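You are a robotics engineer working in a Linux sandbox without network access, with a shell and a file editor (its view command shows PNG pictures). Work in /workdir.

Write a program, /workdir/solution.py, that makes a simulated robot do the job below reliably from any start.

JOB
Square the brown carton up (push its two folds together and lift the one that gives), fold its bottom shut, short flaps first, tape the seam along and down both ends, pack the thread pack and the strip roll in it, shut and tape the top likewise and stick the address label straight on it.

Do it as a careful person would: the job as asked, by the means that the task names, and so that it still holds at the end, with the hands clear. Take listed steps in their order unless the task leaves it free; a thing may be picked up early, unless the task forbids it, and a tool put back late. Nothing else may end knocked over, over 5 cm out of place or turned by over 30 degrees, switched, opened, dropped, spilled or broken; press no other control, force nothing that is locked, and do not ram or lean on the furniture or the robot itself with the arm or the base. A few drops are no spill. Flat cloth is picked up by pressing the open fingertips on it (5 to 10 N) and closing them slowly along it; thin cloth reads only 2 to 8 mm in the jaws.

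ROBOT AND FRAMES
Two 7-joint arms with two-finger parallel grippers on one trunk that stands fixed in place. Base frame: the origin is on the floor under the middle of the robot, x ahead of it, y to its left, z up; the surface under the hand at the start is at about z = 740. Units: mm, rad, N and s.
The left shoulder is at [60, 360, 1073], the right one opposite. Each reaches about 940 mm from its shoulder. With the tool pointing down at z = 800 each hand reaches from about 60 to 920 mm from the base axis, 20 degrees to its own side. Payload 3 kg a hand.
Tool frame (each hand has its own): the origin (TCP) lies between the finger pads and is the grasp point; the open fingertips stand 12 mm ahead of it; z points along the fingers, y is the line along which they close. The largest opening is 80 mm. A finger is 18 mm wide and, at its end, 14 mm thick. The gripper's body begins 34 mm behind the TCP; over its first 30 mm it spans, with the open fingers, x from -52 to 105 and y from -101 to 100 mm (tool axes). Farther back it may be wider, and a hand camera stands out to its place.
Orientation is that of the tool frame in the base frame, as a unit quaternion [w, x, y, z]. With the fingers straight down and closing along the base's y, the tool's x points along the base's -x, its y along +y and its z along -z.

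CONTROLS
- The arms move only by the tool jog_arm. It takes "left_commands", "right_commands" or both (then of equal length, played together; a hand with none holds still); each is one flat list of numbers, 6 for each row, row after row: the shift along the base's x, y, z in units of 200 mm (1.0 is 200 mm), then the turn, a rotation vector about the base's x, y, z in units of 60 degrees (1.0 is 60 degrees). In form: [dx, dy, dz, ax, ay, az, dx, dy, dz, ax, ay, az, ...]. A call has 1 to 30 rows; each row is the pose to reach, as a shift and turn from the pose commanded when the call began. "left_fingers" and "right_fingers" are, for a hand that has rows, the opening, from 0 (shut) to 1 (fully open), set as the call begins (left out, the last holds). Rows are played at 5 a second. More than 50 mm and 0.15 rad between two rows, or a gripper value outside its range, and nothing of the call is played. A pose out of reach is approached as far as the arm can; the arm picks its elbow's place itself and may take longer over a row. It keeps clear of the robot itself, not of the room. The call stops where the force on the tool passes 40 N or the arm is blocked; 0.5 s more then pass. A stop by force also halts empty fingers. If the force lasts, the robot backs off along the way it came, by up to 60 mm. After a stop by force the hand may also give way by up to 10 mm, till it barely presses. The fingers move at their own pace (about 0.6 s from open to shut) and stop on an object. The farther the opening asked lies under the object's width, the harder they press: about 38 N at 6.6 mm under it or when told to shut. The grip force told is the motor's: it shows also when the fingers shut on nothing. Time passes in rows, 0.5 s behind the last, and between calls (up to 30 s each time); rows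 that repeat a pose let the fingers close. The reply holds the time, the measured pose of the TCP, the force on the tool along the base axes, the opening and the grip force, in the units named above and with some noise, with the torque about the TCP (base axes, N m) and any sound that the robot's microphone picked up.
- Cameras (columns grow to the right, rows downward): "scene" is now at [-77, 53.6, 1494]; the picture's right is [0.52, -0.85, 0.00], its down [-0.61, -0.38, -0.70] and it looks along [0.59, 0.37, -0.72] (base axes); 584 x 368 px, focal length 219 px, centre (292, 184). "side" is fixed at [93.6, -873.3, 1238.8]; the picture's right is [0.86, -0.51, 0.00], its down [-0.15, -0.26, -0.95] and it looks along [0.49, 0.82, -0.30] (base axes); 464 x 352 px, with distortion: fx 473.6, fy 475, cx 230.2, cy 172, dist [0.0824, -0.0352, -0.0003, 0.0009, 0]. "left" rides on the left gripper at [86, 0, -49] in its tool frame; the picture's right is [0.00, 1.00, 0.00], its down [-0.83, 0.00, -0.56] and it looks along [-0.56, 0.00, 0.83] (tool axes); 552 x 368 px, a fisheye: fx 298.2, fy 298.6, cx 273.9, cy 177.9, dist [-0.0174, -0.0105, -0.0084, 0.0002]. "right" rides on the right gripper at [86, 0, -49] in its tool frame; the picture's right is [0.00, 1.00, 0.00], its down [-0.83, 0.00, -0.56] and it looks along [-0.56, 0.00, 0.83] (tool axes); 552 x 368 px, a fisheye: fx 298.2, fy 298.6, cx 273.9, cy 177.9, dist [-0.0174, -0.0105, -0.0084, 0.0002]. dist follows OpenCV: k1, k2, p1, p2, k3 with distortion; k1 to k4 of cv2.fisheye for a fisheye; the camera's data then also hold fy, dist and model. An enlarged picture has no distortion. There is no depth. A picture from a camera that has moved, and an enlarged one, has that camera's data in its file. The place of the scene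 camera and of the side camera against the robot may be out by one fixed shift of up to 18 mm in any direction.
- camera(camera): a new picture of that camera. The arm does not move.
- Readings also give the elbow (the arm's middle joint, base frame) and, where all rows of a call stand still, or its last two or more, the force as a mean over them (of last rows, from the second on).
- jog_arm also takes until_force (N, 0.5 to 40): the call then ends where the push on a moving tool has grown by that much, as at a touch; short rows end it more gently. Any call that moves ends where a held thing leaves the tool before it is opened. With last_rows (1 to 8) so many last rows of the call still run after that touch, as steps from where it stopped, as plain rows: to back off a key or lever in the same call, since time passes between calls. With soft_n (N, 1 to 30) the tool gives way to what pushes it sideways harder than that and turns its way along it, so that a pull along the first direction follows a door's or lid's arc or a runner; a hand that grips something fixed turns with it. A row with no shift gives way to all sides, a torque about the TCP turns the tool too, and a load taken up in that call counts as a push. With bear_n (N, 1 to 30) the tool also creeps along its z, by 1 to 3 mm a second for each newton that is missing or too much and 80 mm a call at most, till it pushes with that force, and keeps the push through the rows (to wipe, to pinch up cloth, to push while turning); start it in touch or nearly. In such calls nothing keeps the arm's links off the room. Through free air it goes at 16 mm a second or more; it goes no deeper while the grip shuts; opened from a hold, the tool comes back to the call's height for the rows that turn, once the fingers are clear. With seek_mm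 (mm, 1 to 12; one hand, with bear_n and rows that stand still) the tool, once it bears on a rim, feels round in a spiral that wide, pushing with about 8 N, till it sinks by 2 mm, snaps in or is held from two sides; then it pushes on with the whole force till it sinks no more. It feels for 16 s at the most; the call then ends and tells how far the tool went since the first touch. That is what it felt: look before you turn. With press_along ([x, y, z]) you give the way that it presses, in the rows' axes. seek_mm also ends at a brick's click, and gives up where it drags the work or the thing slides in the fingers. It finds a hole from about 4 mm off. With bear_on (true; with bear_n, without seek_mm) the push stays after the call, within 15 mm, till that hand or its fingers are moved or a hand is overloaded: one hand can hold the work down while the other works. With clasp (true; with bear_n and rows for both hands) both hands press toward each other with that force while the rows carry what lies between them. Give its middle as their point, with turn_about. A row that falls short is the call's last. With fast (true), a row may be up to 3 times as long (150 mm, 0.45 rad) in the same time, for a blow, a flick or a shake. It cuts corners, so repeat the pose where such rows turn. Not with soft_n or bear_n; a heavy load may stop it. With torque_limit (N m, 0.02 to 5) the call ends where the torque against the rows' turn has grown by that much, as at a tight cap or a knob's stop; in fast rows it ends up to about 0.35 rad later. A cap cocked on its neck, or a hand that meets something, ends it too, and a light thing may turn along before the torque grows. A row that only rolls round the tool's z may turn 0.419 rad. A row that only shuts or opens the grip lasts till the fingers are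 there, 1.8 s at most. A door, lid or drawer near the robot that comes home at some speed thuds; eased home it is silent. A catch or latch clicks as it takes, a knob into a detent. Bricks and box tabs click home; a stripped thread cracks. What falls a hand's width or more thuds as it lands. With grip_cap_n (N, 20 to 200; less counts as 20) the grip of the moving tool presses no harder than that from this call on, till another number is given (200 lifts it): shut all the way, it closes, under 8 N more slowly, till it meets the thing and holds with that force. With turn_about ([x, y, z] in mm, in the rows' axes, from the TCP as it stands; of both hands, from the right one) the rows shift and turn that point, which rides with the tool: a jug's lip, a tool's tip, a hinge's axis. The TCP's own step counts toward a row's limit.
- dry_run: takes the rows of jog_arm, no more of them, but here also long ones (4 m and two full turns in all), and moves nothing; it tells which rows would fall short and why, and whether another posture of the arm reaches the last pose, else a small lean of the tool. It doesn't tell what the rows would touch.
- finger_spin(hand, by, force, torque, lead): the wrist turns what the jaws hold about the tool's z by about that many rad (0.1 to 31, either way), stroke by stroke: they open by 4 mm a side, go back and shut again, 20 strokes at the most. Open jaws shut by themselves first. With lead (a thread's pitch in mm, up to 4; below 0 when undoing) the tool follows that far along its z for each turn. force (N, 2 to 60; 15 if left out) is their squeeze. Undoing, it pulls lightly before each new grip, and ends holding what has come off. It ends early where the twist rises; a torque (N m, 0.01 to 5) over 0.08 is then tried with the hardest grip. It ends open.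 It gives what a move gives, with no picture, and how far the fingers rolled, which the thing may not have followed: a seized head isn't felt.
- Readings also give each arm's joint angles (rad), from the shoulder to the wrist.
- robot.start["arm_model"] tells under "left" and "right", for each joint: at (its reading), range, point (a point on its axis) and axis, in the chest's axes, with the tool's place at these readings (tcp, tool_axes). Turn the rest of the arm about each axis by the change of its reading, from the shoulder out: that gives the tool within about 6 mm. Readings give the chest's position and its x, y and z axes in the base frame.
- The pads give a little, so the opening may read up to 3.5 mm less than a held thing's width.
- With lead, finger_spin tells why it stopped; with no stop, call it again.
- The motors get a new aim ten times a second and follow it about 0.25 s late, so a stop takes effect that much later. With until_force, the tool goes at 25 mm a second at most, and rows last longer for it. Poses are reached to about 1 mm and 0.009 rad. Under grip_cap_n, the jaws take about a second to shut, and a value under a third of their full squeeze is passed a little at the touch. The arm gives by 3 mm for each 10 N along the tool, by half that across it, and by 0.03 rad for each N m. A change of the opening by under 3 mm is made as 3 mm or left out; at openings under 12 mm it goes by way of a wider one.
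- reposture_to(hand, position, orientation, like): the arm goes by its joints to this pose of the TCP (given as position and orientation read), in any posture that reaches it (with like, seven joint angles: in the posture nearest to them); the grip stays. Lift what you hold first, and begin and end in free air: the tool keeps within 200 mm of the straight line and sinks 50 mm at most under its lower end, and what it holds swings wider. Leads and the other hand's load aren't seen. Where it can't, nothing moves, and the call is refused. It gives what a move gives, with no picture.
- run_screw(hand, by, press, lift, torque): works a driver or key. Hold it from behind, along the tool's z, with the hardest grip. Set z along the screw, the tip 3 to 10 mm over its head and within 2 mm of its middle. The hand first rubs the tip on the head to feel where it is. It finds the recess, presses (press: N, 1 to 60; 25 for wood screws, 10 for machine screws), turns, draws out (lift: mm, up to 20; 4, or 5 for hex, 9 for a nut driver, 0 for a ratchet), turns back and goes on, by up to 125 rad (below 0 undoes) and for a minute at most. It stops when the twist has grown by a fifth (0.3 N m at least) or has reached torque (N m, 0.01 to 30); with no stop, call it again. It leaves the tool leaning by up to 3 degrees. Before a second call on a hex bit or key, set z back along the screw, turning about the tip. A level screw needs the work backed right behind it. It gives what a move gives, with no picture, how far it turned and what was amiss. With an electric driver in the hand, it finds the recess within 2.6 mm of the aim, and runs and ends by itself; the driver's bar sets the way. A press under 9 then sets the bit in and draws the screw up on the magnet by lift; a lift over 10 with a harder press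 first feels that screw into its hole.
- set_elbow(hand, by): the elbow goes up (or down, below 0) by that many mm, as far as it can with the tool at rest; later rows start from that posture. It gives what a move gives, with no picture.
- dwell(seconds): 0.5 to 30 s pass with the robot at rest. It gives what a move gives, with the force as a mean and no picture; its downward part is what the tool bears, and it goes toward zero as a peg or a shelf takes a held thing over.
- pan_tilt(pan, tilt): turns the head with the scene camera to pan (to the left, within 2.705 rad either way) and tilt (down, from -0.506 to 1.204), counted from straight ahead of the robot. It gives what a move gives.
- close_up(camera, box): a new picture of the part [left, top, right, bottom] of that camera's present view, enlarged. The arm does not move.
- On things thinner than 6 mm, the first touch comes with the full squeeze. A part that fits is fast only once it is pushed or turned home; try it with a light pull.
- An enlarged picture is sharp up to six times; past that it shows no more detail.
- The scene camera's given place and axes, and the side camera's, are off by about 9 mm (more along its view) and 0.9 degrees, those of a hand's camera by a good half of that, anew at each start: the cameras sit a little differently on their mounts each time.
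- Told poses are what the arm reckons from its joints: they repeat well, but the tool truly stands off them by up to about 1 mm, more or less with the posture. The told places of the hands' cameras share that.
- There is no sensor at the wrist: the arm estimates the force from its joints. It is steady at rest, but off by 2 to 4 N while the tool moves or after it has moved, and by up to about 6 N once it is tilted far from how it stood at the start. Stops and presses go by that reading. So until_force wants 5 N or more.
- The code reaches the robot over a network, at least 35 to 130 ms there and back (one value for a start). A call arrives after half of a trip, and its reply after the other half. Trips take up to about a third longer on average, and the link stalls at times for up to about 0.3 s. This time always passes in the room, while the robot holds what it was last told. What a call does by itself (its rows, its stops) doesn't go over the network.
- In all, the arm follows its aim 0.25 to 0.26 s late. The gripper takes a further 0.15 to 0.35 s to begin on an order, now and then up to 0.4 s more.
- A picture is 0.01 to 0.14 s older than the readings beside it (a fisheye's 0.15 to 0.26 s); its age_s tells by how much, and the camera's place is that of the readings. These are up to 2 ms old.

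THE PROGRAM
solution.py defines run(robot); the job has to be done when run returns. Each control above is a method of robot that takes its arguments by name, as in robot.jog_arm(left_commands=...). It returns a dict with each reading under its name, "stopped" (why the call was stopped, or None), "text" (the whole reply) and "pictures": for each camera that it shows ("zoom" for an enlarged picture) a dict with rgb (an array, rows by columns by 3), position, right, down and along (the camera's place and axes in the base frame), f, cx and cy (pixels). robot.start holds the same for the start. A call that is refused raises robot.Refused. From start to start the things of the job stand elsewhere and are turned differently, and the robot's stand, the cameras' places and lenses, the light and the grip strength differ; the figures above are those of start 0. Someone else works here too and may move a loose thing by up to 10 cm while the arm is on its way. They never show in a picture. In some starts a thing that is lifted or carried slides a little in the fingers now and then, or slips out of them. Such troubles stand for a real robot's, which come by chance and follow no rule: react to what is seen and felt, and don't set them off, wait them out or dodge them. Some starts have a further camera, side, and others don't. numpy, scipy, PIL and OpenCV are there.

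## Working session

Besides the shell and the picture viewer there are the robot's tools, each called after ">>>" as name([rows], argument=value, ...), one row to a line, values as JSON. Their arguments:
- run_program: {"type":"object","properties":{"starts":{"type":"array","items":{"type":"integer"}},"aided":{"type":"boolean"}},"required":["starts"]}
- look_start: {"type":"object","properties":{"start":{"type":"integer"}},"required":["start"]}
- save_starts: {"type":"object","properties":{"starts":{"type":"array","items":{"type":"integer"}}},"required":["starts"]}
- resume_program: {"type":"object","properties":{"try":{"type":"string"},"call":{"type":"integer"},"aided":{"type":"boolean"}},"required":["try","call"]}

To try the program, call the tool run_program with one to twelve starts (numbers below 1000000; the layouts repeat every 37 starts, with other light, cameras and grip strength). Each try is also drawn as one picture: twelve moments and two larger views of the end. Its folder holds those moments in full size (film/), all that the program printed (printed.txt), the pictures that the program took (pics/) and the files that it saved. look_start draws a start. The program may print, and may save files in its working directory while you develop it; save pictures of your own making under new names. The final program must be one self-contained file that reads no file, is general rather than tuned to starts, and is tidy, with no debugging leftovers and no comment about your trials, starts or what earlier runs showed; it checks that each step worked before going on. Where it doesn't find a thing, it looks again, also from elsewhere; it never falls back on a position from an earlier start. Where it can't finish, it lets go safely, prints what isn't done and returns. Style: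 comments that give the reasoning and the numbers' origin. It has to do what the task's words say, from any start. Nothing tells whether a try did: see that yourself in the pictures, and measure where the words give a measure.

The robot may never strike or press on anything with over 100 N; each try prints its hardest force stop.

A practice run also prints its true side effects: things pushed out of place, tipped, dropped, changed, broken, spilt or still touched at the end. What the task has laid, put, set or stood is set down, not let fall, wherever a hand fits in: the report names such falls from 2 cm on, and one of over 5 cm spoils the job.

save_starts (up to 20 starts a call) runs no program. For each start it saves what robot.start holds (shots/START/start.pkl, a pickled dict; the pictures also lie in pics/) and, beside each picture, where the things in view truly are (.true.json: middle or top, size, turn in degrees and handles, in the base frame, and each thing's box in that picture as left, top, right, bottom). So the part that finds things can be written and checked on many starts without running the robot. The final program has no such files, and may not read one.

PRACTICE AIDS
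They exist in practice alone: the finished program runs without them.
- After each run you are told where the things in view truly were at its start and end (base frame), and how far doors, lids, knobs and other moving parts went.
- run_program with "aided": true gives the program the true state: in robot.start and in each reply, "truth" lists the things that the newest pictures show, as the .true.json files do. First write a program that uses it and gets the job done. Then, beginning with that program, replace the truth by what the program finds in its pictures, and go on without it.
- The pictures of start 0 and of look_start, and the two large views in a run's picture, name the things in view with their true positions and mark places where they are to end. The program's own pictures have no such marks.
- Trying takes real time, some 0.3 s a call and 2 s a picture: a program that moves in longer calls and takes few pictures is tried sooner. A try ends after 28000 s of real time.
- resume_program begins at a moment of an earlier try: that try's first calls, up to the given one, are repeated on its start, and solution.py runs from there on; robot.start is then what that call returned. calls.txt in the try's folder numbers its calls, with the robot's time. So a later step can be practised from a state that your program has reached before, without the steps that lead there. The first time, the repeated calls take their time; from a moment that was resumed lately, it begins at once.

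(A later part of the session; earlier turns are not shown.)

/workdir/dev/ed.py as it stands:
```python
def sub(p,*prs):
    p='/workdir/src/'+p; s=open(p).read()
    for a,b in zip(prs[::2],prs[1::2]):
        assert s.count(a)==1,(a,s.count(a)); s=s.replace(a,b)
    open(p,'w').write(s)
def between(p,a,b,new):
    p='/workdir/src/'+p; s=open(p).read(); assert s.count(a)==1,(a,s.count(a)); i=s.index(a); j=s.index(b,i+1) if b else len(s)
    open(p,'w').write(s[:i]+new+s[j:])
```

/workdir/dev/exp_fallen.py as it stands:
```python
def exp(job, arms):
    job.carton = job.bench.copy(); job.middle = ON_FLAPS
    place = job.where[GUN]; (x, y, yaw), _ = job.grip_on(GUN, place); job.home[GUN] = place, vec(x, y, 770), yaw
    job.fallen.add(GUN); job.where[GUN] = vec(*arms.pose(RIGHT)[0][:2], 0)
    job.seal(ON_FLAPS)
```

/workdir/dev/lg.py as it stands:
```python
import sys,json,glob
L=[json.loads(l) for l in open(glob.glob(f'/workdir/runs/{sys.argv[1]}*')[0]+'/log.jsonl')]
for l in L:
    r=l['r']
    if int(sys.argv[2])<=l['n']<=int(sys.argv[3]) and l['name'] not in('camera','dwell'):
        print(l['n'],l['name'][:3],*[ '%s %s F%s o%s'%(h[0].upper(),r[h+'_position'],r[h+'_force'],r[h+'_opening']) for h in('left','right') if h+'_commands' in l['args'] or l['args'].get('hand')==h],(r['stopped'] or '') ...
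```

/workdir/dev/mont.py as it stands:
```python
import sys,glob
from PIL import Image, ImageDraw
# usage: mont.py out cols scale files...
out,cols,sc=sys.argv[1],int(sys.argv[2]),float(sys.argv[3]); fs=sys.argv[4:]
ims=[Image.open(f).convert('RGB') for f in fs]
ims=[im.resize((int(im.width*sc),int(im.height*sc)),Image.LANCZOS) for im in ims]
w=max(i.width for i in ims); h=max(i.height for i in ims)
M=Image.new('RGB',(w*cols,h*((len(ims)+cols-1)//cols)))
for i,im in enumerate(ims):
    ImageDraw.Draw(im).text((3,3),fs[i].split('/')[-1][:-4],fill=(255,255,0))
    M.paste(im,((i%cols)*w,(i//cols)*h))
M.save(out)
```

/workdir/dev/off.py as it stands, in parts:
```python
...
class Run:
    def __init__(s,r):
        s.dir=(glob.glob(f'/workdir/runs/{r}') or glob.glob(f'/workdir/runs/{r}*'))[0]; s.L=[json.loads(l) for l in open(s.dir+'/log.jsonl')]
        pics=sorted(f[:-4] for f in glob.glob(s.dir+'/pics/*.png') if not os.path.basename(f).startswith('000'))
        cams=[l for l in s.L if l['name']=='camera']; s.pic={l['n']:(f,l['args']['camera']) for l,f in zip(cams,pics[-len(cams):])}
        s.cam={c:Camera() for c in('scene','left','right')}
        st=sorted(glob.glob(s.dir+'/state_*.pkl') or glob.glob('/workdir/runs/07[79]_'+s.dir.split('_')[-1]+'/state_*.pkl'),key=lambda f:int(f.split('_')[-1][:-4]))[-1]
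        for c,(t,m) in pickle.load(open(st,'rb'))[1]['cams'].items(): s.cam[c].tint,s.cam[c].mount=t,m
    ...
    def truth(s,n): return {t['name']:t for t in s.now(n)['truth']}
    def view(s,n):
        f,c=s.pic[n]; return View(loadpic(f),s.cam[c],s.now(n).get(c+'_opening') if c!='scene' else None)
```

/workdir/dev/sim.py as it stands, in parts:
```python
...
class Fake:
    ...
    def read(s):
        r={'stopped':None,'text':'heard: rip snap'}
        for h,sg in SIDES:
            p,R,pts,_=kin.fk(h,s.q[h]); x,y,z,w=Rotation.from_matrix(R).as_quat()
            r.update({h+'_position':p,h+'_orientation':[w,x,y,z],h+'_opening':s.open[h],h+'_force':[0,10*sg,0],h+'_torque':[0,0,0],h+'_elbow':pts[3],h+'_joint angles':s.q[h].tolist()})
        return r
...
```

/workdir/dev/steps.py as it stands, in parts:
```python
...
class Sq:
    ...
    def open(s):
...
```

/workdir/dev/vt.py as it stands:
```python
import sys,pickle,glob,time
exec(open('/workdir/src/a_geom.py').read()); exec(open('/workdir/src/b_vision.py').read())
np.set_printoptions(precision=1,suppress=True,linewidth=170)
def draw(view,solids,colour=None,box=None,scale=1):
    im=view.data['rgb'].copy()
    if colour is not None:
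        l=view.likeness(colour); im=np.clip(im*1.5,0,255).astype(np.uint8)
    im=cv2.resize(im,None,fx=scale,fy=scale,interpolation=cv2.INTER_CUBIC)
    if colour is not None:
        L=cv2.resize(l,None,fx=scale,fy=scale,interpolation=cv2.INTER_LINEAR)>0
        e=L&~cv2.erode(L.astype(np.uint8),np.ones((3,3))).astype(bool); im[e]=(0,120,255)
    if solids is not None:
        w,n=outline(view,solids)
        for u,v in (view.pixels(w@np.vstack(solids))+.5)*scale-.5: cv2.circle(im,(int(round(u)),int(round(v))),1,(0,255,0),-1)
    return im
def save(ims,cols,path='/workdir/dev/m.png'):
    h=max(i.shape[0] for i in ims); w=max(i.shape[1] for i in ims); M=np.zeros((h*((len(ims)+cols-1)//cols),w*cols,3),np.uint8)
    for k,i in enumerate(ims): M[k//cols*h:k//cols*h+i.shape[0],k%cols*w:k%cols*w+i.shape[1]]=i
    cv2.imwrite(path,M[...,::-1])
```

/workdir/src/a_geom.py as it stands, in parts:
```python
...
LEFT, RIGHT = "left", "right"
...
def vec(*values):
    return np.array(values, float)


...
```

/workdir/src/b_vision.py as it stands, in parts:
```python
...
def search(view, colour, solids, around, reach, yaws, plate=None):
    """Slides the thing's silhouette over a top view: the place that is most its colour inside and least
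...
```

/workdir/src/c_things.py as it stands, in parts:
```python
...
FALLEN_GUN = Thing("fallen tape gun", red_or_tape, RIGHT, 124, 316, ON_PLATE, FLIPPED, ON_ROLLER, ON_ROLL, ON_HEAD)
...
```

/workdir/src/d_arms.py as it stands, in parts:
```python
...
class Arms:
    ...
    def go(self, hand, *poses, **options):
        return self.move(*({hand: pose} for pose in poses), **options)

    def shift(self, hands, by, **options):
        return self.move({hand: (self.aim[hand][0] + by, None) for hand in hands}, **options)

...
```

View /tmp/m.png

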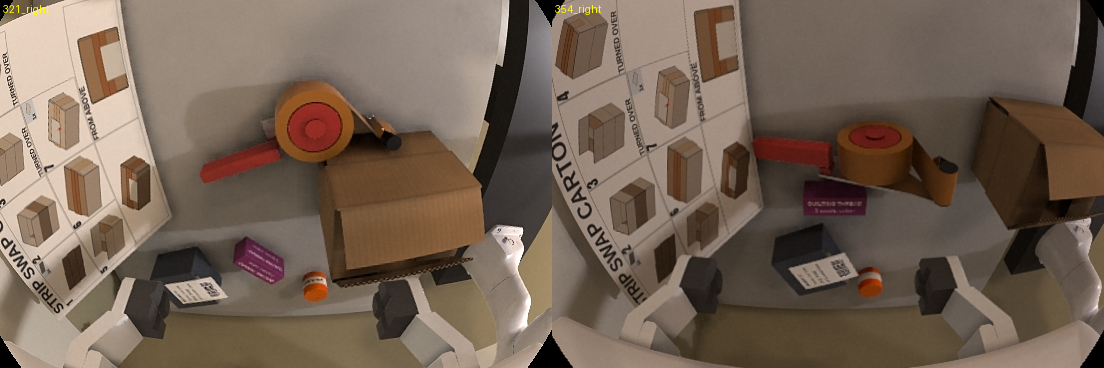

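```bash
cd /workdir; grep -n -A22 "def draw_gun" runs/109_start33/solution.py; grep -H "DRAW" runs/109_*/printed.txt | cut -c1-150
```

```text
1423:    def draw_gun(self, roll):
1424-        """The shut fingers press on the gun's roll with 10 N and draw it into the open, to the right first.
1425-        Close to the carton, the hand turns its narrow side to that and presses off the roll's middle."""
1426-        arms = self.arms
1427-        room = distance(footprint([block((-HALF_LONG, HALF_LONG), (-HALF_WIDE, HALF_WIDE), (0,))], [self.carton]))
1428-        for yaw, aside in ((0, 0), (90, -20 * Y), (180, 20 * X)):
1429-            route = [vec(x, y, yaw) + aside for x, y in (roll[:2], (roll[0], min(roll[1], -200)), IN_THE_OPEN)]
1430-            if room[footprint(hand_solids(0)[1], along(route))].min() > 10:
1431-                break
1432-        else:
1433-            raise Trouble("the tape gun has fallen where the hand doesn't fit")
1434-        arms.hover(RIGHT, vec(*route[0][:2], 1020), yaw)
1435-        arms.go(RIGHT, (roll + aside + 30 * Z, None), fingers=0, step=20)
1436-        if arms.go(RIGHT, (roll + aside - 12 * Z, None), step=4, until_force=7):
1437-            height = arms.aim[RIGHT][0][2] - 3
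1438-            arms.go(RIGHT, *((vec(x, y, height), None) for x, y, _ in route), step=10)
1439-            self.where[FALLEN_GUN][:2] += IN_THE_OPEN - roll[:2]
1440-
1441-    def topple_gun(self, place, side):
1442-        """Twists it 15 degrees past its tipping point, so high that the hand's body clears the table."""
1443-        arms, turn = self.arms, rot(Y, 6) @ rot(X, -40 * side) @ down()
1444-        arms.grip(RIGHT, 0, grip_cap_n=200)
1445-        self.held[RIGHT] = FALLEN_GUN
runs/109_start1/printed.txt:  #303 DRAW [596.2 -55.4 806. ] [2.2 4.  4.9]
runs/109_start1/printed.txt:  #406 DRAW [674.7 -72.7 806. ] [2.5 1.9 5.7]
runs/109_start1/printed.txt:  #473 DRAW [718.2 -83.2 809.7] [2.  2.  2.1]
runs/109_start11/printed.txt:  #281 DRAW [654.3 -89.9 806. ] [1.7 3.1 7.5]
runs/109_start11/printed.txt:  #348 DRAW [656.6  67.7 806. ] [0.7 1.  6. ]
runs/109_start14/printed.txt:  #320 DRAW [ 663.1 -206.   809.7] [1.7 1.1 6. ]
runs/109_start18/printed.txt:  #300 DRAW [ 674.  -232.4  809.7] [2.1 1.1 4.1]
runs/109_start22/printed.txt:  #280 DRAW [602.1 -52.4 806. ] [2.7 1.5 4.6]
runs/109_start22/printed.txt:  #338 DRAW [ 590.  -212.   858.5] [4.1 0.6 3.9]
runs/109_start24/printed.txt:  #304 DRAW [630.5  71.  858.5] [1.3 3.2 1.5]
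runs/109_start24/printed.txt:  #317 DRAW [ 630.8 -124.3  809.7] [0.8 1.8 6.4]
runs/109_start27/printed.txt:  #369 DRAW [687.8 125.7 806. ] [0.5 0.  2.1]
runs/109_start27/printed.txt:  #402 DRAW [686.5 121.7 806. ] [2.5 0.5 0.4]
runs/109_start27/printed.txt:  #435 DRAW [684.3 116.8 806. ] [1.2 0.  0.7]
runs/109_start27/printed.txt:  #464 DRAW [690. 124. 806.] [4.3 1.9 7.7]
runs/109_start6/printed.txt:  #247 DRAW [ 751.7 -239.1  809.7] [3.1 1.1 2.2]
```

View /workdir/runs/110_start33/film/11_532s.png

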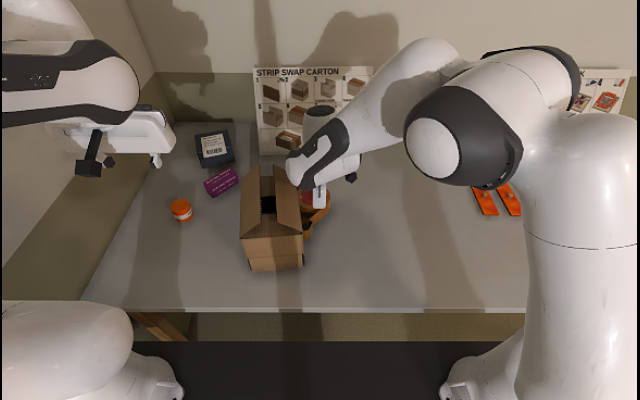

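```bash
cd /workdir; python3 - <<'E'
import json
for r,a,b in(('109_start24',302,304),('109_start24',315,317),('109_start1',301,303),('109_start14',318,320),('109_start22',336,338)):
    for l in map(json.loads,open(f'runs/{r}/log.jsonl')):
        if a<=l['n']<=b:
            A=l['args']; c=A.get('right_commands',[])
            print(r,l['n'],{k:v for k,v in A.items() if 'comm' not in k},len(c)//6,[round(200*v,1) for v in c[:3]],[round(200*v,1) for v in c[6:9]],[round(200*v,1) for v in c[-6:-3]],(l['r'].get('stopped')or'')[:20],l['r']['right_position'],l['r']['right_force'],l['r']['right_opening'])
E
cat runs/110_start33/calls.txt | tail -3; ls runs/110_start33/
```

```text
109_start24 302 {'until_force': 7} 11 [0.0, 0.0, -3.8] [0.0, 0.0, -7.6] [0.0, 0.0, -42.0] stopped in row 10 (r [650.4, 70.9, 858.2] [-0.3, 0.1, 3.8] 0.0
109_start24 303 {} 23 [0.1, 0.1, -3.0] [0.1, -9.6, -3.0] [0.1, -212.8, -3.0]  [650.3, -142.1, 855.0] [-0.5, -0.9, 2.4] 0.0
109_start24 304 {} 23 [0.0, -9.7, 0.0] [0.0, -19.4, 0.0] [-130.5, -158.1, 0.0]  [519.3, -299.8, 855.6] [1.3, 3.2, 1.5] 0.0
109_start24 315 {'right_fingers': 0.0} 10 [0.0, 0.0, -18.0] [0.0, 0.0, -36.1] [0.0, 0.0, -180.3]  [630.8, -124.0, 840.2] [0.8, 0.3, 3.8] 0.0
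109_start24 316 {'until_force': 7} 11 [0.0, 0.0, -3.8] [0.0, 0.0, -7.6] [0.0, 0.0, -42.0] stopped in row 10 (r [630.4, -123.9, 812.4] [-1.0, 0.8, 3.6] 0.0
109_start24 317 {} 26 [0.4, -0.4, -3.0] [0.4, -9.9, -3.0] [-130.4, -176.1, -3.0]  [501.2, -299.7, 810.4] [0.8, 1.8, 6.4] 0.0
109_start1 301 {'right_fingers': 0.0} 10 [0.0, 0.0, -18.4] [0.0, 0.0, -36.8] [0.0, 0.0, -184.0]  [596.6, -75.3, 835.6] [1.4, 1.5, -0.7] 0.0
109_start1 302 {'until_force': 7} 11 [0.0, 0.0, -3.8] [0.0, 0.0, -7.6] [0.0, 0.0, -42.0] stopped in row 9 (ri [596.8, -75.0, 810.7] [1.2, 0.2, 0.3] 0.0
109_start1 303 {} 30 [-0.6, -0.4, -3.0] [-0.6, -10.0, -3.0] [-96.8, -245.0, -3.0]  [501.2, -319.0, 810.2] [2.2, 4.0, 4.9] 0.0
109_start14 318 {'right_fingers': 0.0} 10 [0.0, 0.0, -18.0] [0.0, 0.0, -36.1] [-0.0, 0.0, -180.3]  [663.3, -206.4, 840.1] [-1.9, -2.2, 0.7] 0.0
109_start14 319 {'until_force': 7} 11 [0.0, 0.0, -3.8] [0.0, 0.0, -7.6] [0.0, 0.0, -42.0] stopped in row 10 (r [663.6, -205.1, 810.5] [-1.8, -0.9, 1.0] 0.0
109_start14 320 {} 21 [-0.5, -0.9, -3.0] [-0.5, -0.9, -3.0] [-163.6, -94.9, -3.0]  [501.0, -300.0, 810.3] [1.7, 1.1, 6.0] 0.0
109_start22 336 {'right_fingers': 0.0} 7 [0.0, 0.0, -18.8] [0.0, 0.0, -37.6] [-0.0, -0.0, -131.5]  [589.6, -212.2, 888.4] [0.3, -1.0, 0.0] 0.0
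109_start22 337 {'until_force': 7} 11 [0.0, 0.0, -3.8] [0.0, 0.0, -7.6] [0.0, 0.0, -42.0] stopped in row 10 (r [590.6, -212.0, 859.2] [1.5, -1.8, -1.1] 0.0
109_start22 338 {} 15 [-0.6, 0.0, -3.0] [-0.6, 0.0, -3.0] [-90.6, -88.0, -3.0]  [500.8, -298.6, 859.1] [4.1, 0.6, 3.9] 0.0
280 527.0 s jog_arm
281 530.6 s jog_arm
282 531.7 s jog_arm
aims.pkl
calls.txt
film
film.png
fit_268.png
log.jsonl
pics
printed.txt
solution.py
```

```bash
cd /workdir; python3 - <<'E'
exec(open('dev/ed.py').read())
sub('f_job.py',"""            height = arms.aim[RIGHT][0][2] - 3
            arms.go(RIGHT, *((vec(x, y, height), None) for x, y, _ in route), step=10)
""","""            arms.shift([RIGHT], -2.5 * Z, step=0.5, hold=1)     # slowly: the gun is rigid
            arms.go(RIGHT, *((vec(x, y, arms.aim[RIGHT][0][2]), None) for x, y, _ in route), step=10)
""","press on the gun's roll with 10 N","press on the gun's roll with 8 N")
E
python3 dev/multi.py 4 109_start33:258 109_start3:298 109_start24:289 109_start11:333 109_start6:233 < dev/exp_fallen.py
```

```text
(no output)
```

>>> resume_program(try="109_start33", call=258, aided=true)

```text
start 33: the program ran to its end; ended at 517 s after 19 calls; force stops 0; side effects: none; picture: runs/113_start33/film.png
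truly, at the start (base frame, mm): brown carton middle [550.0, 52.0, 742.0], turned -94.0 degrees; thread pack middle [655.0, 309.0, 765.0], turned -44.0 degrees; brown carton inside top [510.0, 55.0, 813.0], turned -94.0 degrees; strip roll middle [491.0, 242.0, 765.0], turned 6.0 degrees; address label middle [788.0, 355.0, 815.0], turned -71.0 degrees; brown carton back wall middle [541.0, -88.0, 751.0], turned to 178.0 degrees (shut 90.0, open 0.0); brown carton back bottom flap middle [459.0, -82.0, 751.0], turned to 0.0 degrees (shut 90.0, open 0.0); brown carton left wall middle [552.0, 82.0, 748.0], turned to 2.0 degrees (shut 90.0, open 0.0); brown carton front bottom flap middle [469.0, 57.0, 742.0], turned to 0.0 degrees (shut 90.0, open 0.0); brown carton left bottom flap middle [475.0, 87.0, 748.0], turned to 0.0 degrees (shut 90.0, open 0.0); brown carton back top flap middle [622.0, -93.0, 751.0], turned to 0.0 degrees (shut 90.0, open 0.0); brown carton front top flap middle [631.0, 47.0, 742.0], turned to 0.0 degrees (shut 90.0, open 0.0); brown carton left top flap middle [629.0, 77.0, 748.0], turned to 0.0 degrees (shut 90.0, open 0.0); carton leaflet middle [865.0, 7.0, 873.0], turned -100.0 degrees; label feeder middle [813.0, 364.0, 777.0], turned -71.0 degrees
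truly, at the end (base frame, mm): brown carton middle [439.0, 183.0, 856.0], turned -172.0 degrees; thread pack middle [655.0, 309.0, 765.0], turned -44.0 degrees; brown carton inside top [450.0, 112.0, 896.0], turned -172.0 degrees; strip roll middle [532.0, 404.0, 765.0], turned 21.0 degrees; address label middle [788.0, 355.0, 815.0], turned -71.0 degrees; brown carton front bottom flap middle [443.0, 156.0, 925.0], turned to 49.6 degrees (shut 90.0, open 0.0); brown carton back bottom flap middle [450.0, 67.0, 925.0], turned to 49.6 degrees (shut 90.0, open 0.0); brown carton left bottom flap middle [512.0, 122.0, 897.0], turned to 92.7 degrees (shut 90.0, open 0.0); brown carton right bottom flap middle [381.0, 100.0, 896.0], turned to 93.6 degrees (shut 90.0, open 0.0); brown carton back wall middle [454.0, 40.0, 856.0], turned to 92.6 degrees (shut 90.0, open 0.0); brown carton left wall middle [547.0, 126.0, 856.0], turned to 87.4 degrees (shut 90.0, open 0.0); brown carton right wall middle [346.0, 96.0, 856.0], turned to 87.4 degrees (shut 90.0, open 0.0); brown carton front top flap middle [439.0, 182.0, 775.0], turned to 0.6 degrees (shut 90.0, open 0.0); red tape gun middle [601.0, 25.0, 769.0], turned -160.0 degrees; brown carton left top flap middle [547.0, 126.0, 779.0], turned to 0.0 degrees (shut 90.0, open 0.0); brown carton back top flap middle [454.0, 40.0, 775.0], turned to -0.0 degrees (shut 90.0, open 0.0)
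truly, parts that move: brown carton back wall turns from 90 (shut) to 0 (open) degrees: 178 at the start, 92.6 to 178 on the way, 92.6 at the end; brown carton back bottom flap turns from 90 (shut) to 0 (open) degrees: 0 at the start, 0 to 49.6 on the way, 49.6 at the end; brown carton left wall turns from 90 (shut) to 0 (open) degrees: 2 at the start, 2 to 87.4 on the way, 87.4 at the end; brown carton front bottom flap turns from 90 (shut) to 0 (open) degrees: 0 at the start, 0 to 49.6 on the way, 49.6 at the end; brown carton left bottom flap turns from 90 (shut) to 0 (open) degrees: 0 at the start, 0 to 92.7 on the way, 92.7 at the end; brown carton back top flap turns from 90 (shut) to 0 (open) degrees: 0 at the start, 0 to 0 on the way, -0 at the end; brown carton front top flap turns from 90 (shut) to 0 (open) degrees: 0 at the start, 0 to 0.6 on the way, 0.6 at the end; brown carton left top flap turns from 90 (shut) to 0 (open) degrees: 0 at the start, 0 to 0 on the way, 0 at the end
                                                                                                                                                                                                                                                                                                                                                                                                                                                                                                                                                                                                                                                                                                                                                                                                                                                                                                                                                                                                                                                                                                                                                                                                                                                                                                                                                                                                                                               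                                                                                                                                                                                                                                                                                                                                                                                                                                                                                                                                                                                                                                                                                                                                                                                                                                                                                                                                                                                                                                                                                                                                                 END
```

>>> resume_program(try="109_start24", call=289, aided=true)

```text
start 24: the program ran to its end; ended at 665 s after 54 calls; force stops 1, the hardest at 40 N; side effects: swap gun is still touched; picture: runs/114_start24/film.png
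truly, at the start (base frame, mm): brown carton middle [671.0, 47.0, 742.0], turned -82.0 degrees; thread pack middle [504.0, 389.0, 765.0], turned 107.0 degrees; brown carton inside top [632.0, 42.0, 813.0], turned -82.0 degrees; strip roll middle [456.0, 222.0, 765.0], turned 135.0 degrees; address label middle [706.0, 319.0, 815.0], turned -66.0 degrees; brown carton back bottom flap middle [610.0, -103.0, 751.0], turned to 0.0 degrees (shut 90.0, open 0.0); brown carton right bottom flap middle [618.0, -132.0, 744.0], turned to -0.0 degrees (shut 90.0, open 0.0); brown carton back wall middle [691.0, -91.0, 751.0], turned to 178.0 degrees (shut 90.0, open 0.0); brown carton right wall middle [695.0, -121.0, 744.0], turned to 2.0 degrees (shut 90.0, open 0.0); brown carton front bottom flap middle [590.0, 36.0, 742.0], turned to 0.0 degrees (shut 90.0, open 0.0); brown carton left bottom flap middle [590.0, 66.0, 748.0], turned to 0.0 degrees (shut 90.0, open 0.0); brown carton left wall middle [666.0, 77.0, 748.0], turned to 2.0 degrees (shut 90.0, open 0.0); brown carton back top flap middle [771.0, -80.0, 751.0], turned to 0.0 degrees (shut 90.0, open 0.0); brown carton right top flap middle [771.0, -110.0, 744.0], turned to -0.0 degrees (shut 90.0, open 0.0); label feeder middle [730.0, 329.0, 777.0], turned -66.0 degrees; brown carton front top flap middle [751.0, 59.0, 742.0], turned to 0.0 degrees (shut 90.0, open 0.0)
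truly, at the end (base frame, mm): brown carton middle [333.0, 131.0, 856.0], turned -179.0 degrees; thread pack middle [687.0, 176.0, 765.0], turned 180.0 degrees; brown carton inside top [334.0, 59.0, 896.0], turned -179.0 degrees; strip roll middle [602.0, 424.0, 765.0], turned 150.0 degrees; address label middle [706.0, 319.0, 815.0], turned -66.0 degrees; red tape gun middle [562.0, -281.0, 802.0], turned -167.0 degrees; brown carton front bottom flap middle [333.0, 104.0, 925.0], turned to 49.8 degrees (shut 90.0, open 0.0); orange border strip middle [612.0, -560.0, 751.0], turned -91.0 degrees; brown carton back wall middle [333.0, -13.0, 856.0], turned to 91.1 degrees (shut 90.0, open 0.0); brown carton back top flap middle [333.0, -13.0, 775.0], turned to -0.1 degrees (shut 90.0, open 0.0); brown carton left bottom flap middle [399.0, 61.0, 895.0], turned to 94.5 degrees (shut 90.0, open 0.0); brown carton left wall middle [435.0, 61.0, 856.0], turned to 88.9 degrees (shut 90.0, open 0.0); brown carton back bottom flap middle [333.0, 14.0, 925.0], turned to 49.8 degrees (shut 90.0, open 0.0); brown carton left top flap middle [434.0, 61.0, 779.0], turned to 1.4 degrees (shut 90.0, open 0.0); black corner square middle [752.0, -560.0, 751.0], turned -93.0 degrees; brown carton right bottom flap middle [267.0, 57.0, 897.0], turned to 91.7 degrees (shut 90.0, open 0.0)
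truly, parts that move: brown carton back bottom flap turns from 90 (shut) to 0 (open) degrees: 0 at the start, 0 to 49.8 on the way, 49.8 at the end; brown carton right bottom flap turns from 90 (shut) to 0 (open) degrees: -0 at the start, -0 to 91.7 on the way, 91.7 at the end; brown carton back wall turns from 90 (shut) to 0 (open) degrees: 178 at the start, 91.1 to 178 on the way, 91.1 at the end; brown carton right wall turns from 90 (shut) to 0 (open) degrees: 2 at the start, 2 to 88.9 on the way, 88.9 at the end; brown carton front bottom flap turns from 90 (shut) to 0 (open) degrees: 0 at the start, 0 to 49.8 on the way, 49.8 at the end; brown carton left bottom flap turns from 90 (shut) to 0 (open) degrees: 0 at the start, 0 to 94.5 on the way, 94.5 at the end; brown carton left wall turns from 90 (shut) to 0 (open) degrees: 2 at the start, 2 to 88.9 on the way, 88.9 at the end; brown carton back top flap turns from 90 (shut) to 0 (open) degrees: 0 at the start, -0.1 to 0 on the way, -0.1 at the end
                                                                                                                                                                                                                                                                                                                                                                                                                                                                                                                                                                                                                                                                                                                                                                                                                                                                                                                                                                                                                                                                                                                                                                                                                                                                                                                                                                                                                                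                                                                                                                                                                                                                                                                                                                                                                                                                                                                                                                                                                                                                                                                                                                                                                                                                                                                                                                                                                                                                                                                                                                                                                END
```

```bash
cd /workdir; for r in 113_start33 114_start24; do grep -v '^ *$' runs/$r/printed.txt | cut -c1-210 | grep -v "^  File\|^    " ; done; python3 dev/lg.py 114_start24 308 345; python3 dev/lg.py 113_start33 268 280
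```

```text
  #268 measured [446.5 110.    7.7  90.   90.   59.8  48.5] 0.69 found [-0.5 -3.  -7.7] || C [439.0, 183.0, 856.0] y-172.0 t90 bbf:49 btf:0 bw:92 fbf:49 ftf:0 lbf:92 ltf:0 rbf:93 rtf:0 rw:87
  #273 spot fallen tape gun [629.2  52.9 200. ] lie0 tilt0 share 0.69 err [-0.2 -0.9  0. ]
  #277 spot fallen tape gun [631.2  57.9 195. ] lie0 tilt0 share 0.69 err [ 1.8  4.1 -5. ]
Traceback (most recent call last):
<run_path>.Trouble: the tape gun has fallen where the hand doesn't fit
FAILED the tape gun has fallen where the hand doesn't fit @ 277
  #299 measured [331.   59.6   0.6  90.   90.   54.7  48.3] 0.82 found [-17.   -0.6  -0.6] || C [333.0, 131.0, 856.0] y-179.0 t90 bbf:49 btf:0 bw:91 fbf:49 ftf:1 lbf:94 ltf:1 lw:88 rbf:91 rw:88
  #304 spot fallen tape gun [705.6  75.5 185. ] lie3 tilt90 share 0.82 err [0.4 2.4 0. ]
  #308 spot fallen tape gun [704.6  77.5 185. ] lie3 tilt90 share 0.82 err [-0.6  4.4  0. ]
  #314 DRAW [627.8  70.8 858.5] [-0.2  2.   2.7]
  #319 spot fallen tape gun [ 593.8 -282.3  130. ] lie4 tilt90 share 0.82 err [-48.6 -36.7  27. ]
  #326 SLIP right [ 499.8 -249.7 1060.2] [ 0. -0. -1.] after 7.7 s
  #326 FLIP
  #330 spot fallen tape gun [ 576.8 -277.7  155. ] lie4 tilt90 share 0.82 err [-65.6 -32.1 -38. ]
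  #334 spot fallen tape gun [ 638.8 -227.7  210. ] lie3 tilt90 share 0.82 err [-3.6 17.9 17. ]
  #338 spot fallen tape gun [ 634.8 -228.7  205. ] lie3 tilt90 share 0.82 err [-7.6 16.9 12. ]
  #343 jog_arm stopped in row 10 (right hand): the force on the tool passed its limit at 40 N (the readings are from after the stop); the commanded pose is now the measured one
Traceback (most recent call last):
<run_path>.Trouble: stopped in row 10 (right hand): the force on the tool passed its limit at 40 N (the readings are from after the stop); the commanded pose is now the measured one
FAILED stopped in row 10 (right hand): the force on the tool passed its limit at 40 N (the readings are from after the stop); the commanded pose is now the measured one @ 343
309 rep R [627.9, 71.0, 1020.2] F[1.0, -0.9, 3.7] o80.1 
310 jog R [628.2, 71.0, 929.9] F[0.4, -0.7, 3.3] o0.0 
311 jog R [627.8, 70.7, 859.4] F[-1.1, 0.6, 2.4] o0.0 stopped in row 20 (right hand): the force on the tool change
312 jog R [627.8, 70.9, 859.3] F[-3.6, -0.9, 7.7] o0.0 
313 jog R [627.7, -139.9, 859.1] F[1.1, 4.1, 7.5] o0.0 
314 jog R [500.1, -299.6, 856.2] F[-0.2, 2.0, 2.7] o0.0 
315 jog R [499.4, -299.7, 975.2] F[-0.7, 1.3, 3.1] o0.0 
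316 rep R [576.4, -417.3, 1109.5] F[-1.8, 1.9, 3.1] o0.0 
317 jog R [576.5, -417.2, 1109.6] F[-1.1, 1.5, 1.7] o79.8 
320 rep R [630.6, -325.4, 1029.0] F[-0.4, 1.1, 1.5] o79.8 
321 jog R [630.5, -325.7, 1029.2] F[-1.7, 1.3, 2.5] o49.9 
322 jog R [630.4, -326.3, 929.2] F[0.7, 1.0, 4.7] o49.9 
323 jog R [630.4, -326.4, 929.2] F[0.8, 1.0, 4.5] o0.0 
324 jog R [499.5, -249.9, 1060.2] F[0.5, 2.3, 1.8] o0.0 
325 jog R [499.8, -249.7, 1060.2] F[0.6, 2.4, 1.9] o0.0 
327 rep R [499.5, -373.3, 1110.2] F[-0.3, 1.9, 3.3] o0.0 
328 jog R [499.6, -373.3, 1109.8] F[-2.4, 0.0, 1.5] o79.8 
331 rep R [577.1, -401.5, 1110.2] F[-1.7, -0.7, 1.0] o79.8 
332 jog R [576.7, -401.4, 1110.1] F[-2.2, -0.8, 0.3] o79.8 
335 rep R [639.1, -352.0, 1109.8] F[-0.6, 1.0, 3.3] o79.8 
336 jog R [639.2, -351.8, 1109.8] F[-1.1, 0.9, 3.0] o79.8 
339 rep R [564.9, -261.5, 1020.5] F[0.7, 1.3, 4.3] o79.8 
340 jog R [564.8, -261.4, 929.7] F[-1.0, 1.2, 2.2] o25.0 
341 jog R [564.9, -261.5, 858.1] F[-1.7, 2.7, 4.6] o0.0 stopped in row 21 (right hand): the force on the tool change
342 jog R [565.3, -261.4, 858.2] F[-2.6, 1.3, 11.5] o0.0 
343 jog R [518.8, -289.0, 857.9] F[-1.0, 2.5, 3.6] o0.0 stopped in row 10 (right hand): the force on the tool passed
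269 rep L [400.0, 360.1, 1080.6] F[1.8, 0.2, 1.2] o80.0 
270 rep R [552.3, -214.3, 1110.0] F[0.6, 0.7, -1.0] o80.0 
271 jog R [551.9, -214.0, 1110.2] F[0.3, 0.6, -0.9] o80.0 
274 rep R [629.6, -71.1, 1110.8] F[1.1, 0.2, -1.8] o80.0 
275 jog R [629.6, -71.4, 1110.8] F[0.9, 0.2, -1.7] o80.0 
```

```bash
cd /workdir; cat src/b_vision.py; python3 - <<'E'
exec(open('dev/off.py').read())
R=Run('114_start24'); print({n:(f[-14:],c) for n,(f,c) in R.pic.items()})
import os
os.system('python3 dev/mont.py /tmp/m.png 2 1 '+' '.join(R.pic[n][0]+'.png' for n in (319,330,334,338)))
for n in (319,330,334,338): print({k:v for k,v in R.truth(n)['red tape gun'].items() if k!='box'})
E
```

```text
# ---------------------------------------------------------------- seeing

class Camera:
    """What is learnt about one camera: the table's tint in it, and the error of its mount."""

    def __init__(self):
        self.tint = None
        self.mount = np.zeros(6)    # shift (mm) and turn (degrees) in the camera's own axes


class View:
    """A picture, with its colours counted from the grey of the table, which takes out the cast."""

    def __init__(self, picture, camera, opening=None):
        self.data, self.camera = picture, camera
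        self.position = vec(*picture["position"])
        self.axes = np.column_stack([picture[k] for k in ("right", "down", "along")])
        rgb = cv2.GaussianBlur(picture["rgb"].astype(np.float32), (0, 0), 0.8) + 4    # 4 calms black
        red, green, blue = np.log(rgb).transpose(2, 0, 1)
        rows, columns = np.indices(red.shape)
        self.usable = np.ones(red.shape, np.float32)
        if opening is not None:     # a hand's picture has black corners, and its fingers from row 245 on
            aside = np.abs(columns - picture["cx"])
            self.usable[(rows > 245) & ((aside > 1.1 * opening) | (rows > 320))] = 0
            self.usable[np.hypot(aside, rows - picture["cy"]) > 290] = 0
        colours = np.dstack([red - green, blue - green, np.log(rgb.mean(2))])
        top = self.from_above(np.dstack([colours, self.usable]), grid((340, 900), (-450, 450), 8), TABLE)
        table = top[top[..., 3] > 0.99][:, :3]
        if camera.tint is None:
            camera.tint = np.median(table[:, :2], axis=0)
        grey = table[np.abs(table[:, :2] - camera.tint).max(1) < 0.12, 2]
        level = np.median(grey if len(grey) > 50 else colours[..., 2])
        self.red, self.blue, self.light = (colours - (*camera.tint, level)).astype(np.float32).transpose(2, 0, 1)

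    def seen_from(self, points):
        """Points in the camera's axes."""
        mount = self.camera.mount
        return ((points - self.position) @ self.axes - mount[:3]) @ Rotation.from_rotvec(
            np.radians(mount[3:])).as_matrix()

    def pixels(self, points):
        x, y, z = np.moveaxis(self.seen_from(points), -1, 0)
        d = self.data
        if d.get("model") == "fisheye":
            r = np.hypot(x, y) + 1e-9
            t = np.minimum(np.arctan2(r, z), 1.3)
            scale = t * np.polyval([*d["dist"][::-1], 1], t * t) / r
        else:
            scale = 1 / np.maximum(z, 1)
        return np.stack([d["cx"] + d["f"] * x * scale, d["cy"] + d.get("fy", d["f"]) * y * scale], -1)

    def from_above(self, image, cells, height):
        """The image as it lies on a level plane; zero where the camera doesn't see."""
        return sample(image, self.pixels(np.dstack([cells, np.full(cells.shape[:2], height)])))

    def likeness(self, colour):
        """From -1 (not that colour) to 1; 0 where the picture can't tell."""
        return np.clip(np.min(colour(self), axis=0), -1, 1) * self.usable


def grid(xs, ys, pitch):
    return np.dstack(np.meshgrid(np.arange(*xs, pitch), np.arange(*ys, pitch), indexing="ij")).astype(float)


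def sample(image, pixels):
    pixels = np.clip(pixels, -9, 9999).astype(np.float32)
    return cv2.remap(image.astype(np.float32), pixels[..., 0], pixels[..., 1], cv2.INTER_LINEAR)


# Each limit lies about half way between the thing's (red, blue) and what surrounds it: table (0, 0),
# card (0.2, -0.3), the gun's red (0.95, -0.1), its tape (0.37, -0.65), pack (0.7, 0.55), roll (0.7, -1.5).
def brown(v):
    return (v.red - 0.10) / 0.05, (v.red - v.blue - 0.27) / 0.1, (0.55 - v.red) / 0.05


def card(v):
    """Brown, or the pale brown (0.09, -0.1) of an upright face that catches the light."""
    return ((v.red - 0.05) / 0.04, (v.red - v.blue - np.interp(v.light, (-0.6, -0.25), (0.27, 0.14))) / 0.1,
            (0.55 - v.red) / 0.05)


def red(v):
    return (v.red + 0.35 * v.blue - 0.50) / 0.1, (0.25 - v.blue) / 0.1, (v.blue + 0.7) / 0.1


def handle_red(v):
    """The gun's handle from near by, along with its highlights, which are paler."""
    return (v.red + 0.8 * v.blue - 0.25) / 0.1, (0.25 - v.blue) / 0.1


def red_or_tape(v):
    return (v.red - 0.42 - np.minimum(v.blue + 0.3, 0)) / 0.1, (v.blue + 1.0) / 0.1, (0.25 - v.blue) / 0.1


def purple(v):
    return (v.red - 0.30) / 0.1, (v.blue - 0.22) / 0.1


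def orange(v):
    return (v.red - 0.42) / 0.1, (-0.65 - v.blue) / 0.1


def white(v):
    """The label against its feeder (0.35 and -0.9 in light), with the print wiped out."""
    return (cv2.morphologyEx(v.light, cv2.MORPH_CLOSE, np.ones((5, 5))) + 0.2) / 0.15,


def paper(v):
    """The label against the carton too."""
    return *white(v), (0.09 - v.red) / 0.04


def search(view, colour, solids, around, reach, yaws, plate=None):
    """Slides the thing's silhouette over a top view: the place that is most its colour inside and least
    so in a rim around. Gives that place and a mark that is 1 for a perfect match. A `plate` on one side
    of the thing hides it from that side."""
    pitch = 3
    height = np.mean([s[:, 2].mean() for s in solids])
    half = int(2 * np.abs(np.vstack(solids)[:, :2]).max() / pitch) + 12
    pad = reach + half * pitch
    cells = grid(*[(c - p, c + p) for c, p in zip(around[:2], np.broadcast_to(pad, 2))], pitch)
    top = view.from_above(view.likeness(colour), cells, height)
    eye, best = view.position, (None, -np.inf)
    for yaw in yaws:
        inside = np.zeros((2 * half + 1,) * 2, np.uint8)
        for solid in solids if plate is None else (*solids, plate):
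            rays = placed(solid, (*around[:2], yaw)) - eye
            flat = (eye + rays * (height - eye[2]) / rays[:, 2:])[:, :2] - around[:2]
            if solid is not plate or np.linalg.det(rays[:3]) < 0:
                cv2.fillConvexPoly(inside, cv2.convexHull(np.rint(flat[:, ::-1] / pitch + half).astype(np.int32)),
                                   int(solid is not plate))
        rim = cv2.dilate(inside, np.ones((9, 9))) - inside
        marks = cv2.matchTemplate(top, np.float32(inside / inside.sum() - rim / rim.sum()) / 2, cv2.TM_CCORR)
        i, j = np.unravel_index(marks.argmax(), marks.shape)
        if marks[i, j] > best[1]:
            best = vec(*cells[i + half, j + half], yaw), marks[i, j]
    return best


def outline(view, solids):
    """Points on the silhouette of several convex solids, as weights on their stacked corners, with the
    silhouette's outward direction in the picture."""
    corners = np.vstack(solids)
    local = view.seen_from(corners)
    flat = local[:, :2] / np.maximum(local[:, 2:], 1)
    hulls, first = [], 0
    for solid in solids:
        hulls.append(first + cv2.convexHull(np.float32(flat[first:first + len(solid)] * 1000),
                                            returnPoints=False)[:, 0])
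        first += len(solid)
    start, end = np.concatenate(hulls), np.concatenate([np.roll(h, -1) for h in hulls])
    count = np.ceil(np.linalg.norm(flat[end] - flat[start], axis=1) * view.data["f"] / 4).astype(int).clip(1, 80)
    share = np.concatenate([(np.arange(n) + 0.5) / n for n in count])[:, None]
    start, end = np.repeat(start, count), np.repeat(end, count)
    weights = np.eye(len(corners))[start] * (1 - share) + np.eye(len(corners))[end] * share

    def outward(along):
        return along[:, ::-1] * (1, -1) / (np.linalg.norm(along, axis=1, keepdims=True) + 1e-12)

    points = weights @ local
    beyond = points[:, :2] / np.maximum(points[:, 2:], 1) + outward(flat[end] - flat[start]) * 3 / view.data["f"]
    free = points[:, 2] > 20
    for hull in hulls:
        normals = outward(flat[np.roll(hull, -1)] - flat[hull])
        free &= (beyond @ normals.T - (flat[hull] * normals).sum(1)).max(1) > 0
    points = weights @ corners
    normals = outward(view.pixels(points + 0.01 * (corners[end] - corners[start])) - view.pixels(points))
    free &= sample(view.usable, view.pixels(points)[None])[0] > 0.99
    return weights[free], normals[free]


def fit(views, colour, shape, guess, doubt, spans=(16, 12, 8, 5, 4, 4)):
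    """Bends the numbers in `guess` till the silhouette of shape(numbers) lies on the colour's edges in all
    views; `doubt` is how far each may be off. Gives them and the share of the outline that matches."""
    maps = [view.likeness(colour) for view in views]
    numbers, doubt, share = np.array(guess, float), np.array(doubt, float), 0.0
    for span in spans:
        solids, edges, total = shape(numbers), [], 0
        offsets = np.arange(-span, span + 0.1, 0.25)
        for view, likeness in zip(views, maps):
            weights, normals = outline(view, solids)
            if len(weights):
                pixels = view.pixels(weights @ np.vstack(solids))
                # Summed up from inside to outside, the likeness peaks on the edge.
                sums = sample(likeness, pixels[:, None] + normals[:, None] * offsets[:, None]).cumsum(1)
                found = (sums.max(1) - sums[:, 0] > 3) & (sums.max(1) - sums[:, -1] > 3)
                target = (pixels * normals).sum(1) + offsets[sums.argmax(1)] + 0.125
                edges.append((view, weights[found], normals[found], target[found]))
                total += len(weights)

        def misses(values):
            corners = np.vstack(shape(values))
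            return np.concatenate([(v.pixels(w @ corners) * n).sum(1) - t for v, w, n, t in edges] or [[]])

        for _ in range(3):
            miss = misses(numbers)
            slopes = np.column_stack([(misses(numbers + 0.01 * e) - miss) / 0.01 for e in np.eye(len(numbers))])
            # Neighbouring points err alike, so each counts a tenth; far-off ones count less still.
            trust = 0.1 / (1 + (miss / (span / 4)) ** 2)
            numbers = numbers - np.linalg.solve(slopes.T * trust @ slopes + np.diag(doubt ** -2),
                                                slopes.T * trust @ miss + (numbers - guess) / doubt ** 2)
        share = (np.abs(misses(numbers)) < 2).sum() / max(total, 30)
    return numbers, share


def rigid(solids):
    return lambda place: [placed(s, place) for s in solids]
Traceback (most recent call last):
  File "<stdin>", line 2, in <module>
  File "<string>", line 12, in __init__
IndexError: list index out of range
```

View /tmp/m.png

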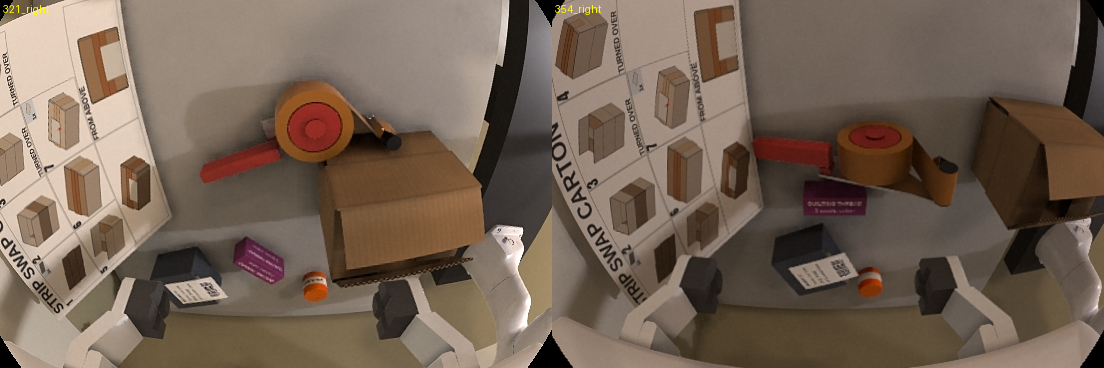

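```bash
cd /workdir; sed -i "s#glob.glob('/workdir/runs/07\[79\]_'#glob.glob('/workdir/runs/109_'+s.dir.split('_')[-1]+'/state_*.pkl') or glob.glob('/workdir/runs/07[79]_'#" dev/off.py; python3 - <<'E'
exec(open('dev/off.py').read())
R=Run('114_start24'); print({n:(f[-14:],c) for n,(f,c) in R.pic.items()})
import os
os.system('python3 dev/mont.py /tmp/m.png 2 1 '+' '.join(R.pic[n][0]+'.png' for n in (319,330,334,338)))
for n in (319,330,334,338):
    t=R.truth(n)['red tape gun']; print({k:v for k,v in t.items() if k!='box'})
    v=R.view(n)
    for i,l in enumerate(FALLEN_GUN.lies):
        p,m=search(v,red_or_tape,l.solids,vec(600,-250),200,l.yaws,l.plate); p,m=search(v,red_or_tape,l.solids,p,20,l.yaws,l.plate); print('  ',i,p.round(0),round(m,2))
E
```

```text
{297: ('/pics/343_left', 'left'), 299: ('pics/345_right', 'right'), 304: ('pics/350_right', 'right'), 308: ('pics/355_right', 'right'), 319: ('pics/367_right', 'right'), 330: ('pics/378_right', 'right'), 334: ('pics/383_right', 'right'), 338: ('pics/387_right', 'right')}
{'name': 'red tape gun', 'centre': [606.0, -254.0, 802.0], 'size': [307.0, 125.0, 58.0], 'yaw': -167.0, 'tilt': 90, 'foot_top_z': [740.0, 865.0], 'handles': [[697.0, -233.0, 820.0]]}
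   0 [ 506. -200.  -55.] 0.52
   1 [ 611. -179.   15.] 0.38
   2 [ 485. -239.  -20.] 0.49
   3 [ 638. -227.  210.] 0.56
   4 [ 581. -287.  145.] 0.55
{'name': 'red tape gun', 'centre': [606.0, -254.0, 802.0], 'size': [307.0, 125.0, 58.0], 'yaw': -167.0, 'tilt': 90, 'foot_top_z': [740.0, 865.0], 'handles': [[697.0, -233.0, 820.0]]}
   0 [ 635. -218.  190.] 0.54
   1 [ 662. -239.  210.] 0.39
   2 [ 701. -215.  205.] 0.53
   3 [ 659. -224.  205.] 0.57
   4 [ 584. -278.  155.] 0.65
{'name': 'red tape gun', 'centre': [606.0, -254.0, 802.0], 'size': [307.0, 125.0, 58.0], 'yaw': -167.0, 'tilt': 90, 'foot_top_z': [740.0, 865.0], 'handles': [[697.0, -233.0, 820.0]]}
   0 [ 506. -200.  -55.] 0.51
   1 [ 611. -179.   15.] 0.4
   2 [ 485. -245.  -15.] 0.49
   3 [ 641. -227.  210.] 0.57
   4 [ 581. -284.  150.] 0.56
{'name': 'red tape gun', 'centre': [606.0, -254.0, 802.0], 'size': [307.0, 125.0, 58.0], 'yaw': -167.0, 'tilt': 90, 'foot_top_z': [740.0, 865.0], 'handles': [[697.0, -233.0, 820.0]]}
   0 [ 485. -245.  -20.] 0.57
   1 [ 605. -185.   15.] 0.39
   2 [ 671. -218.  205.] 0.49
   3 [ 635. -230.  205.] 0.63
   4 [ 593. -278.  160.] 0.53
```

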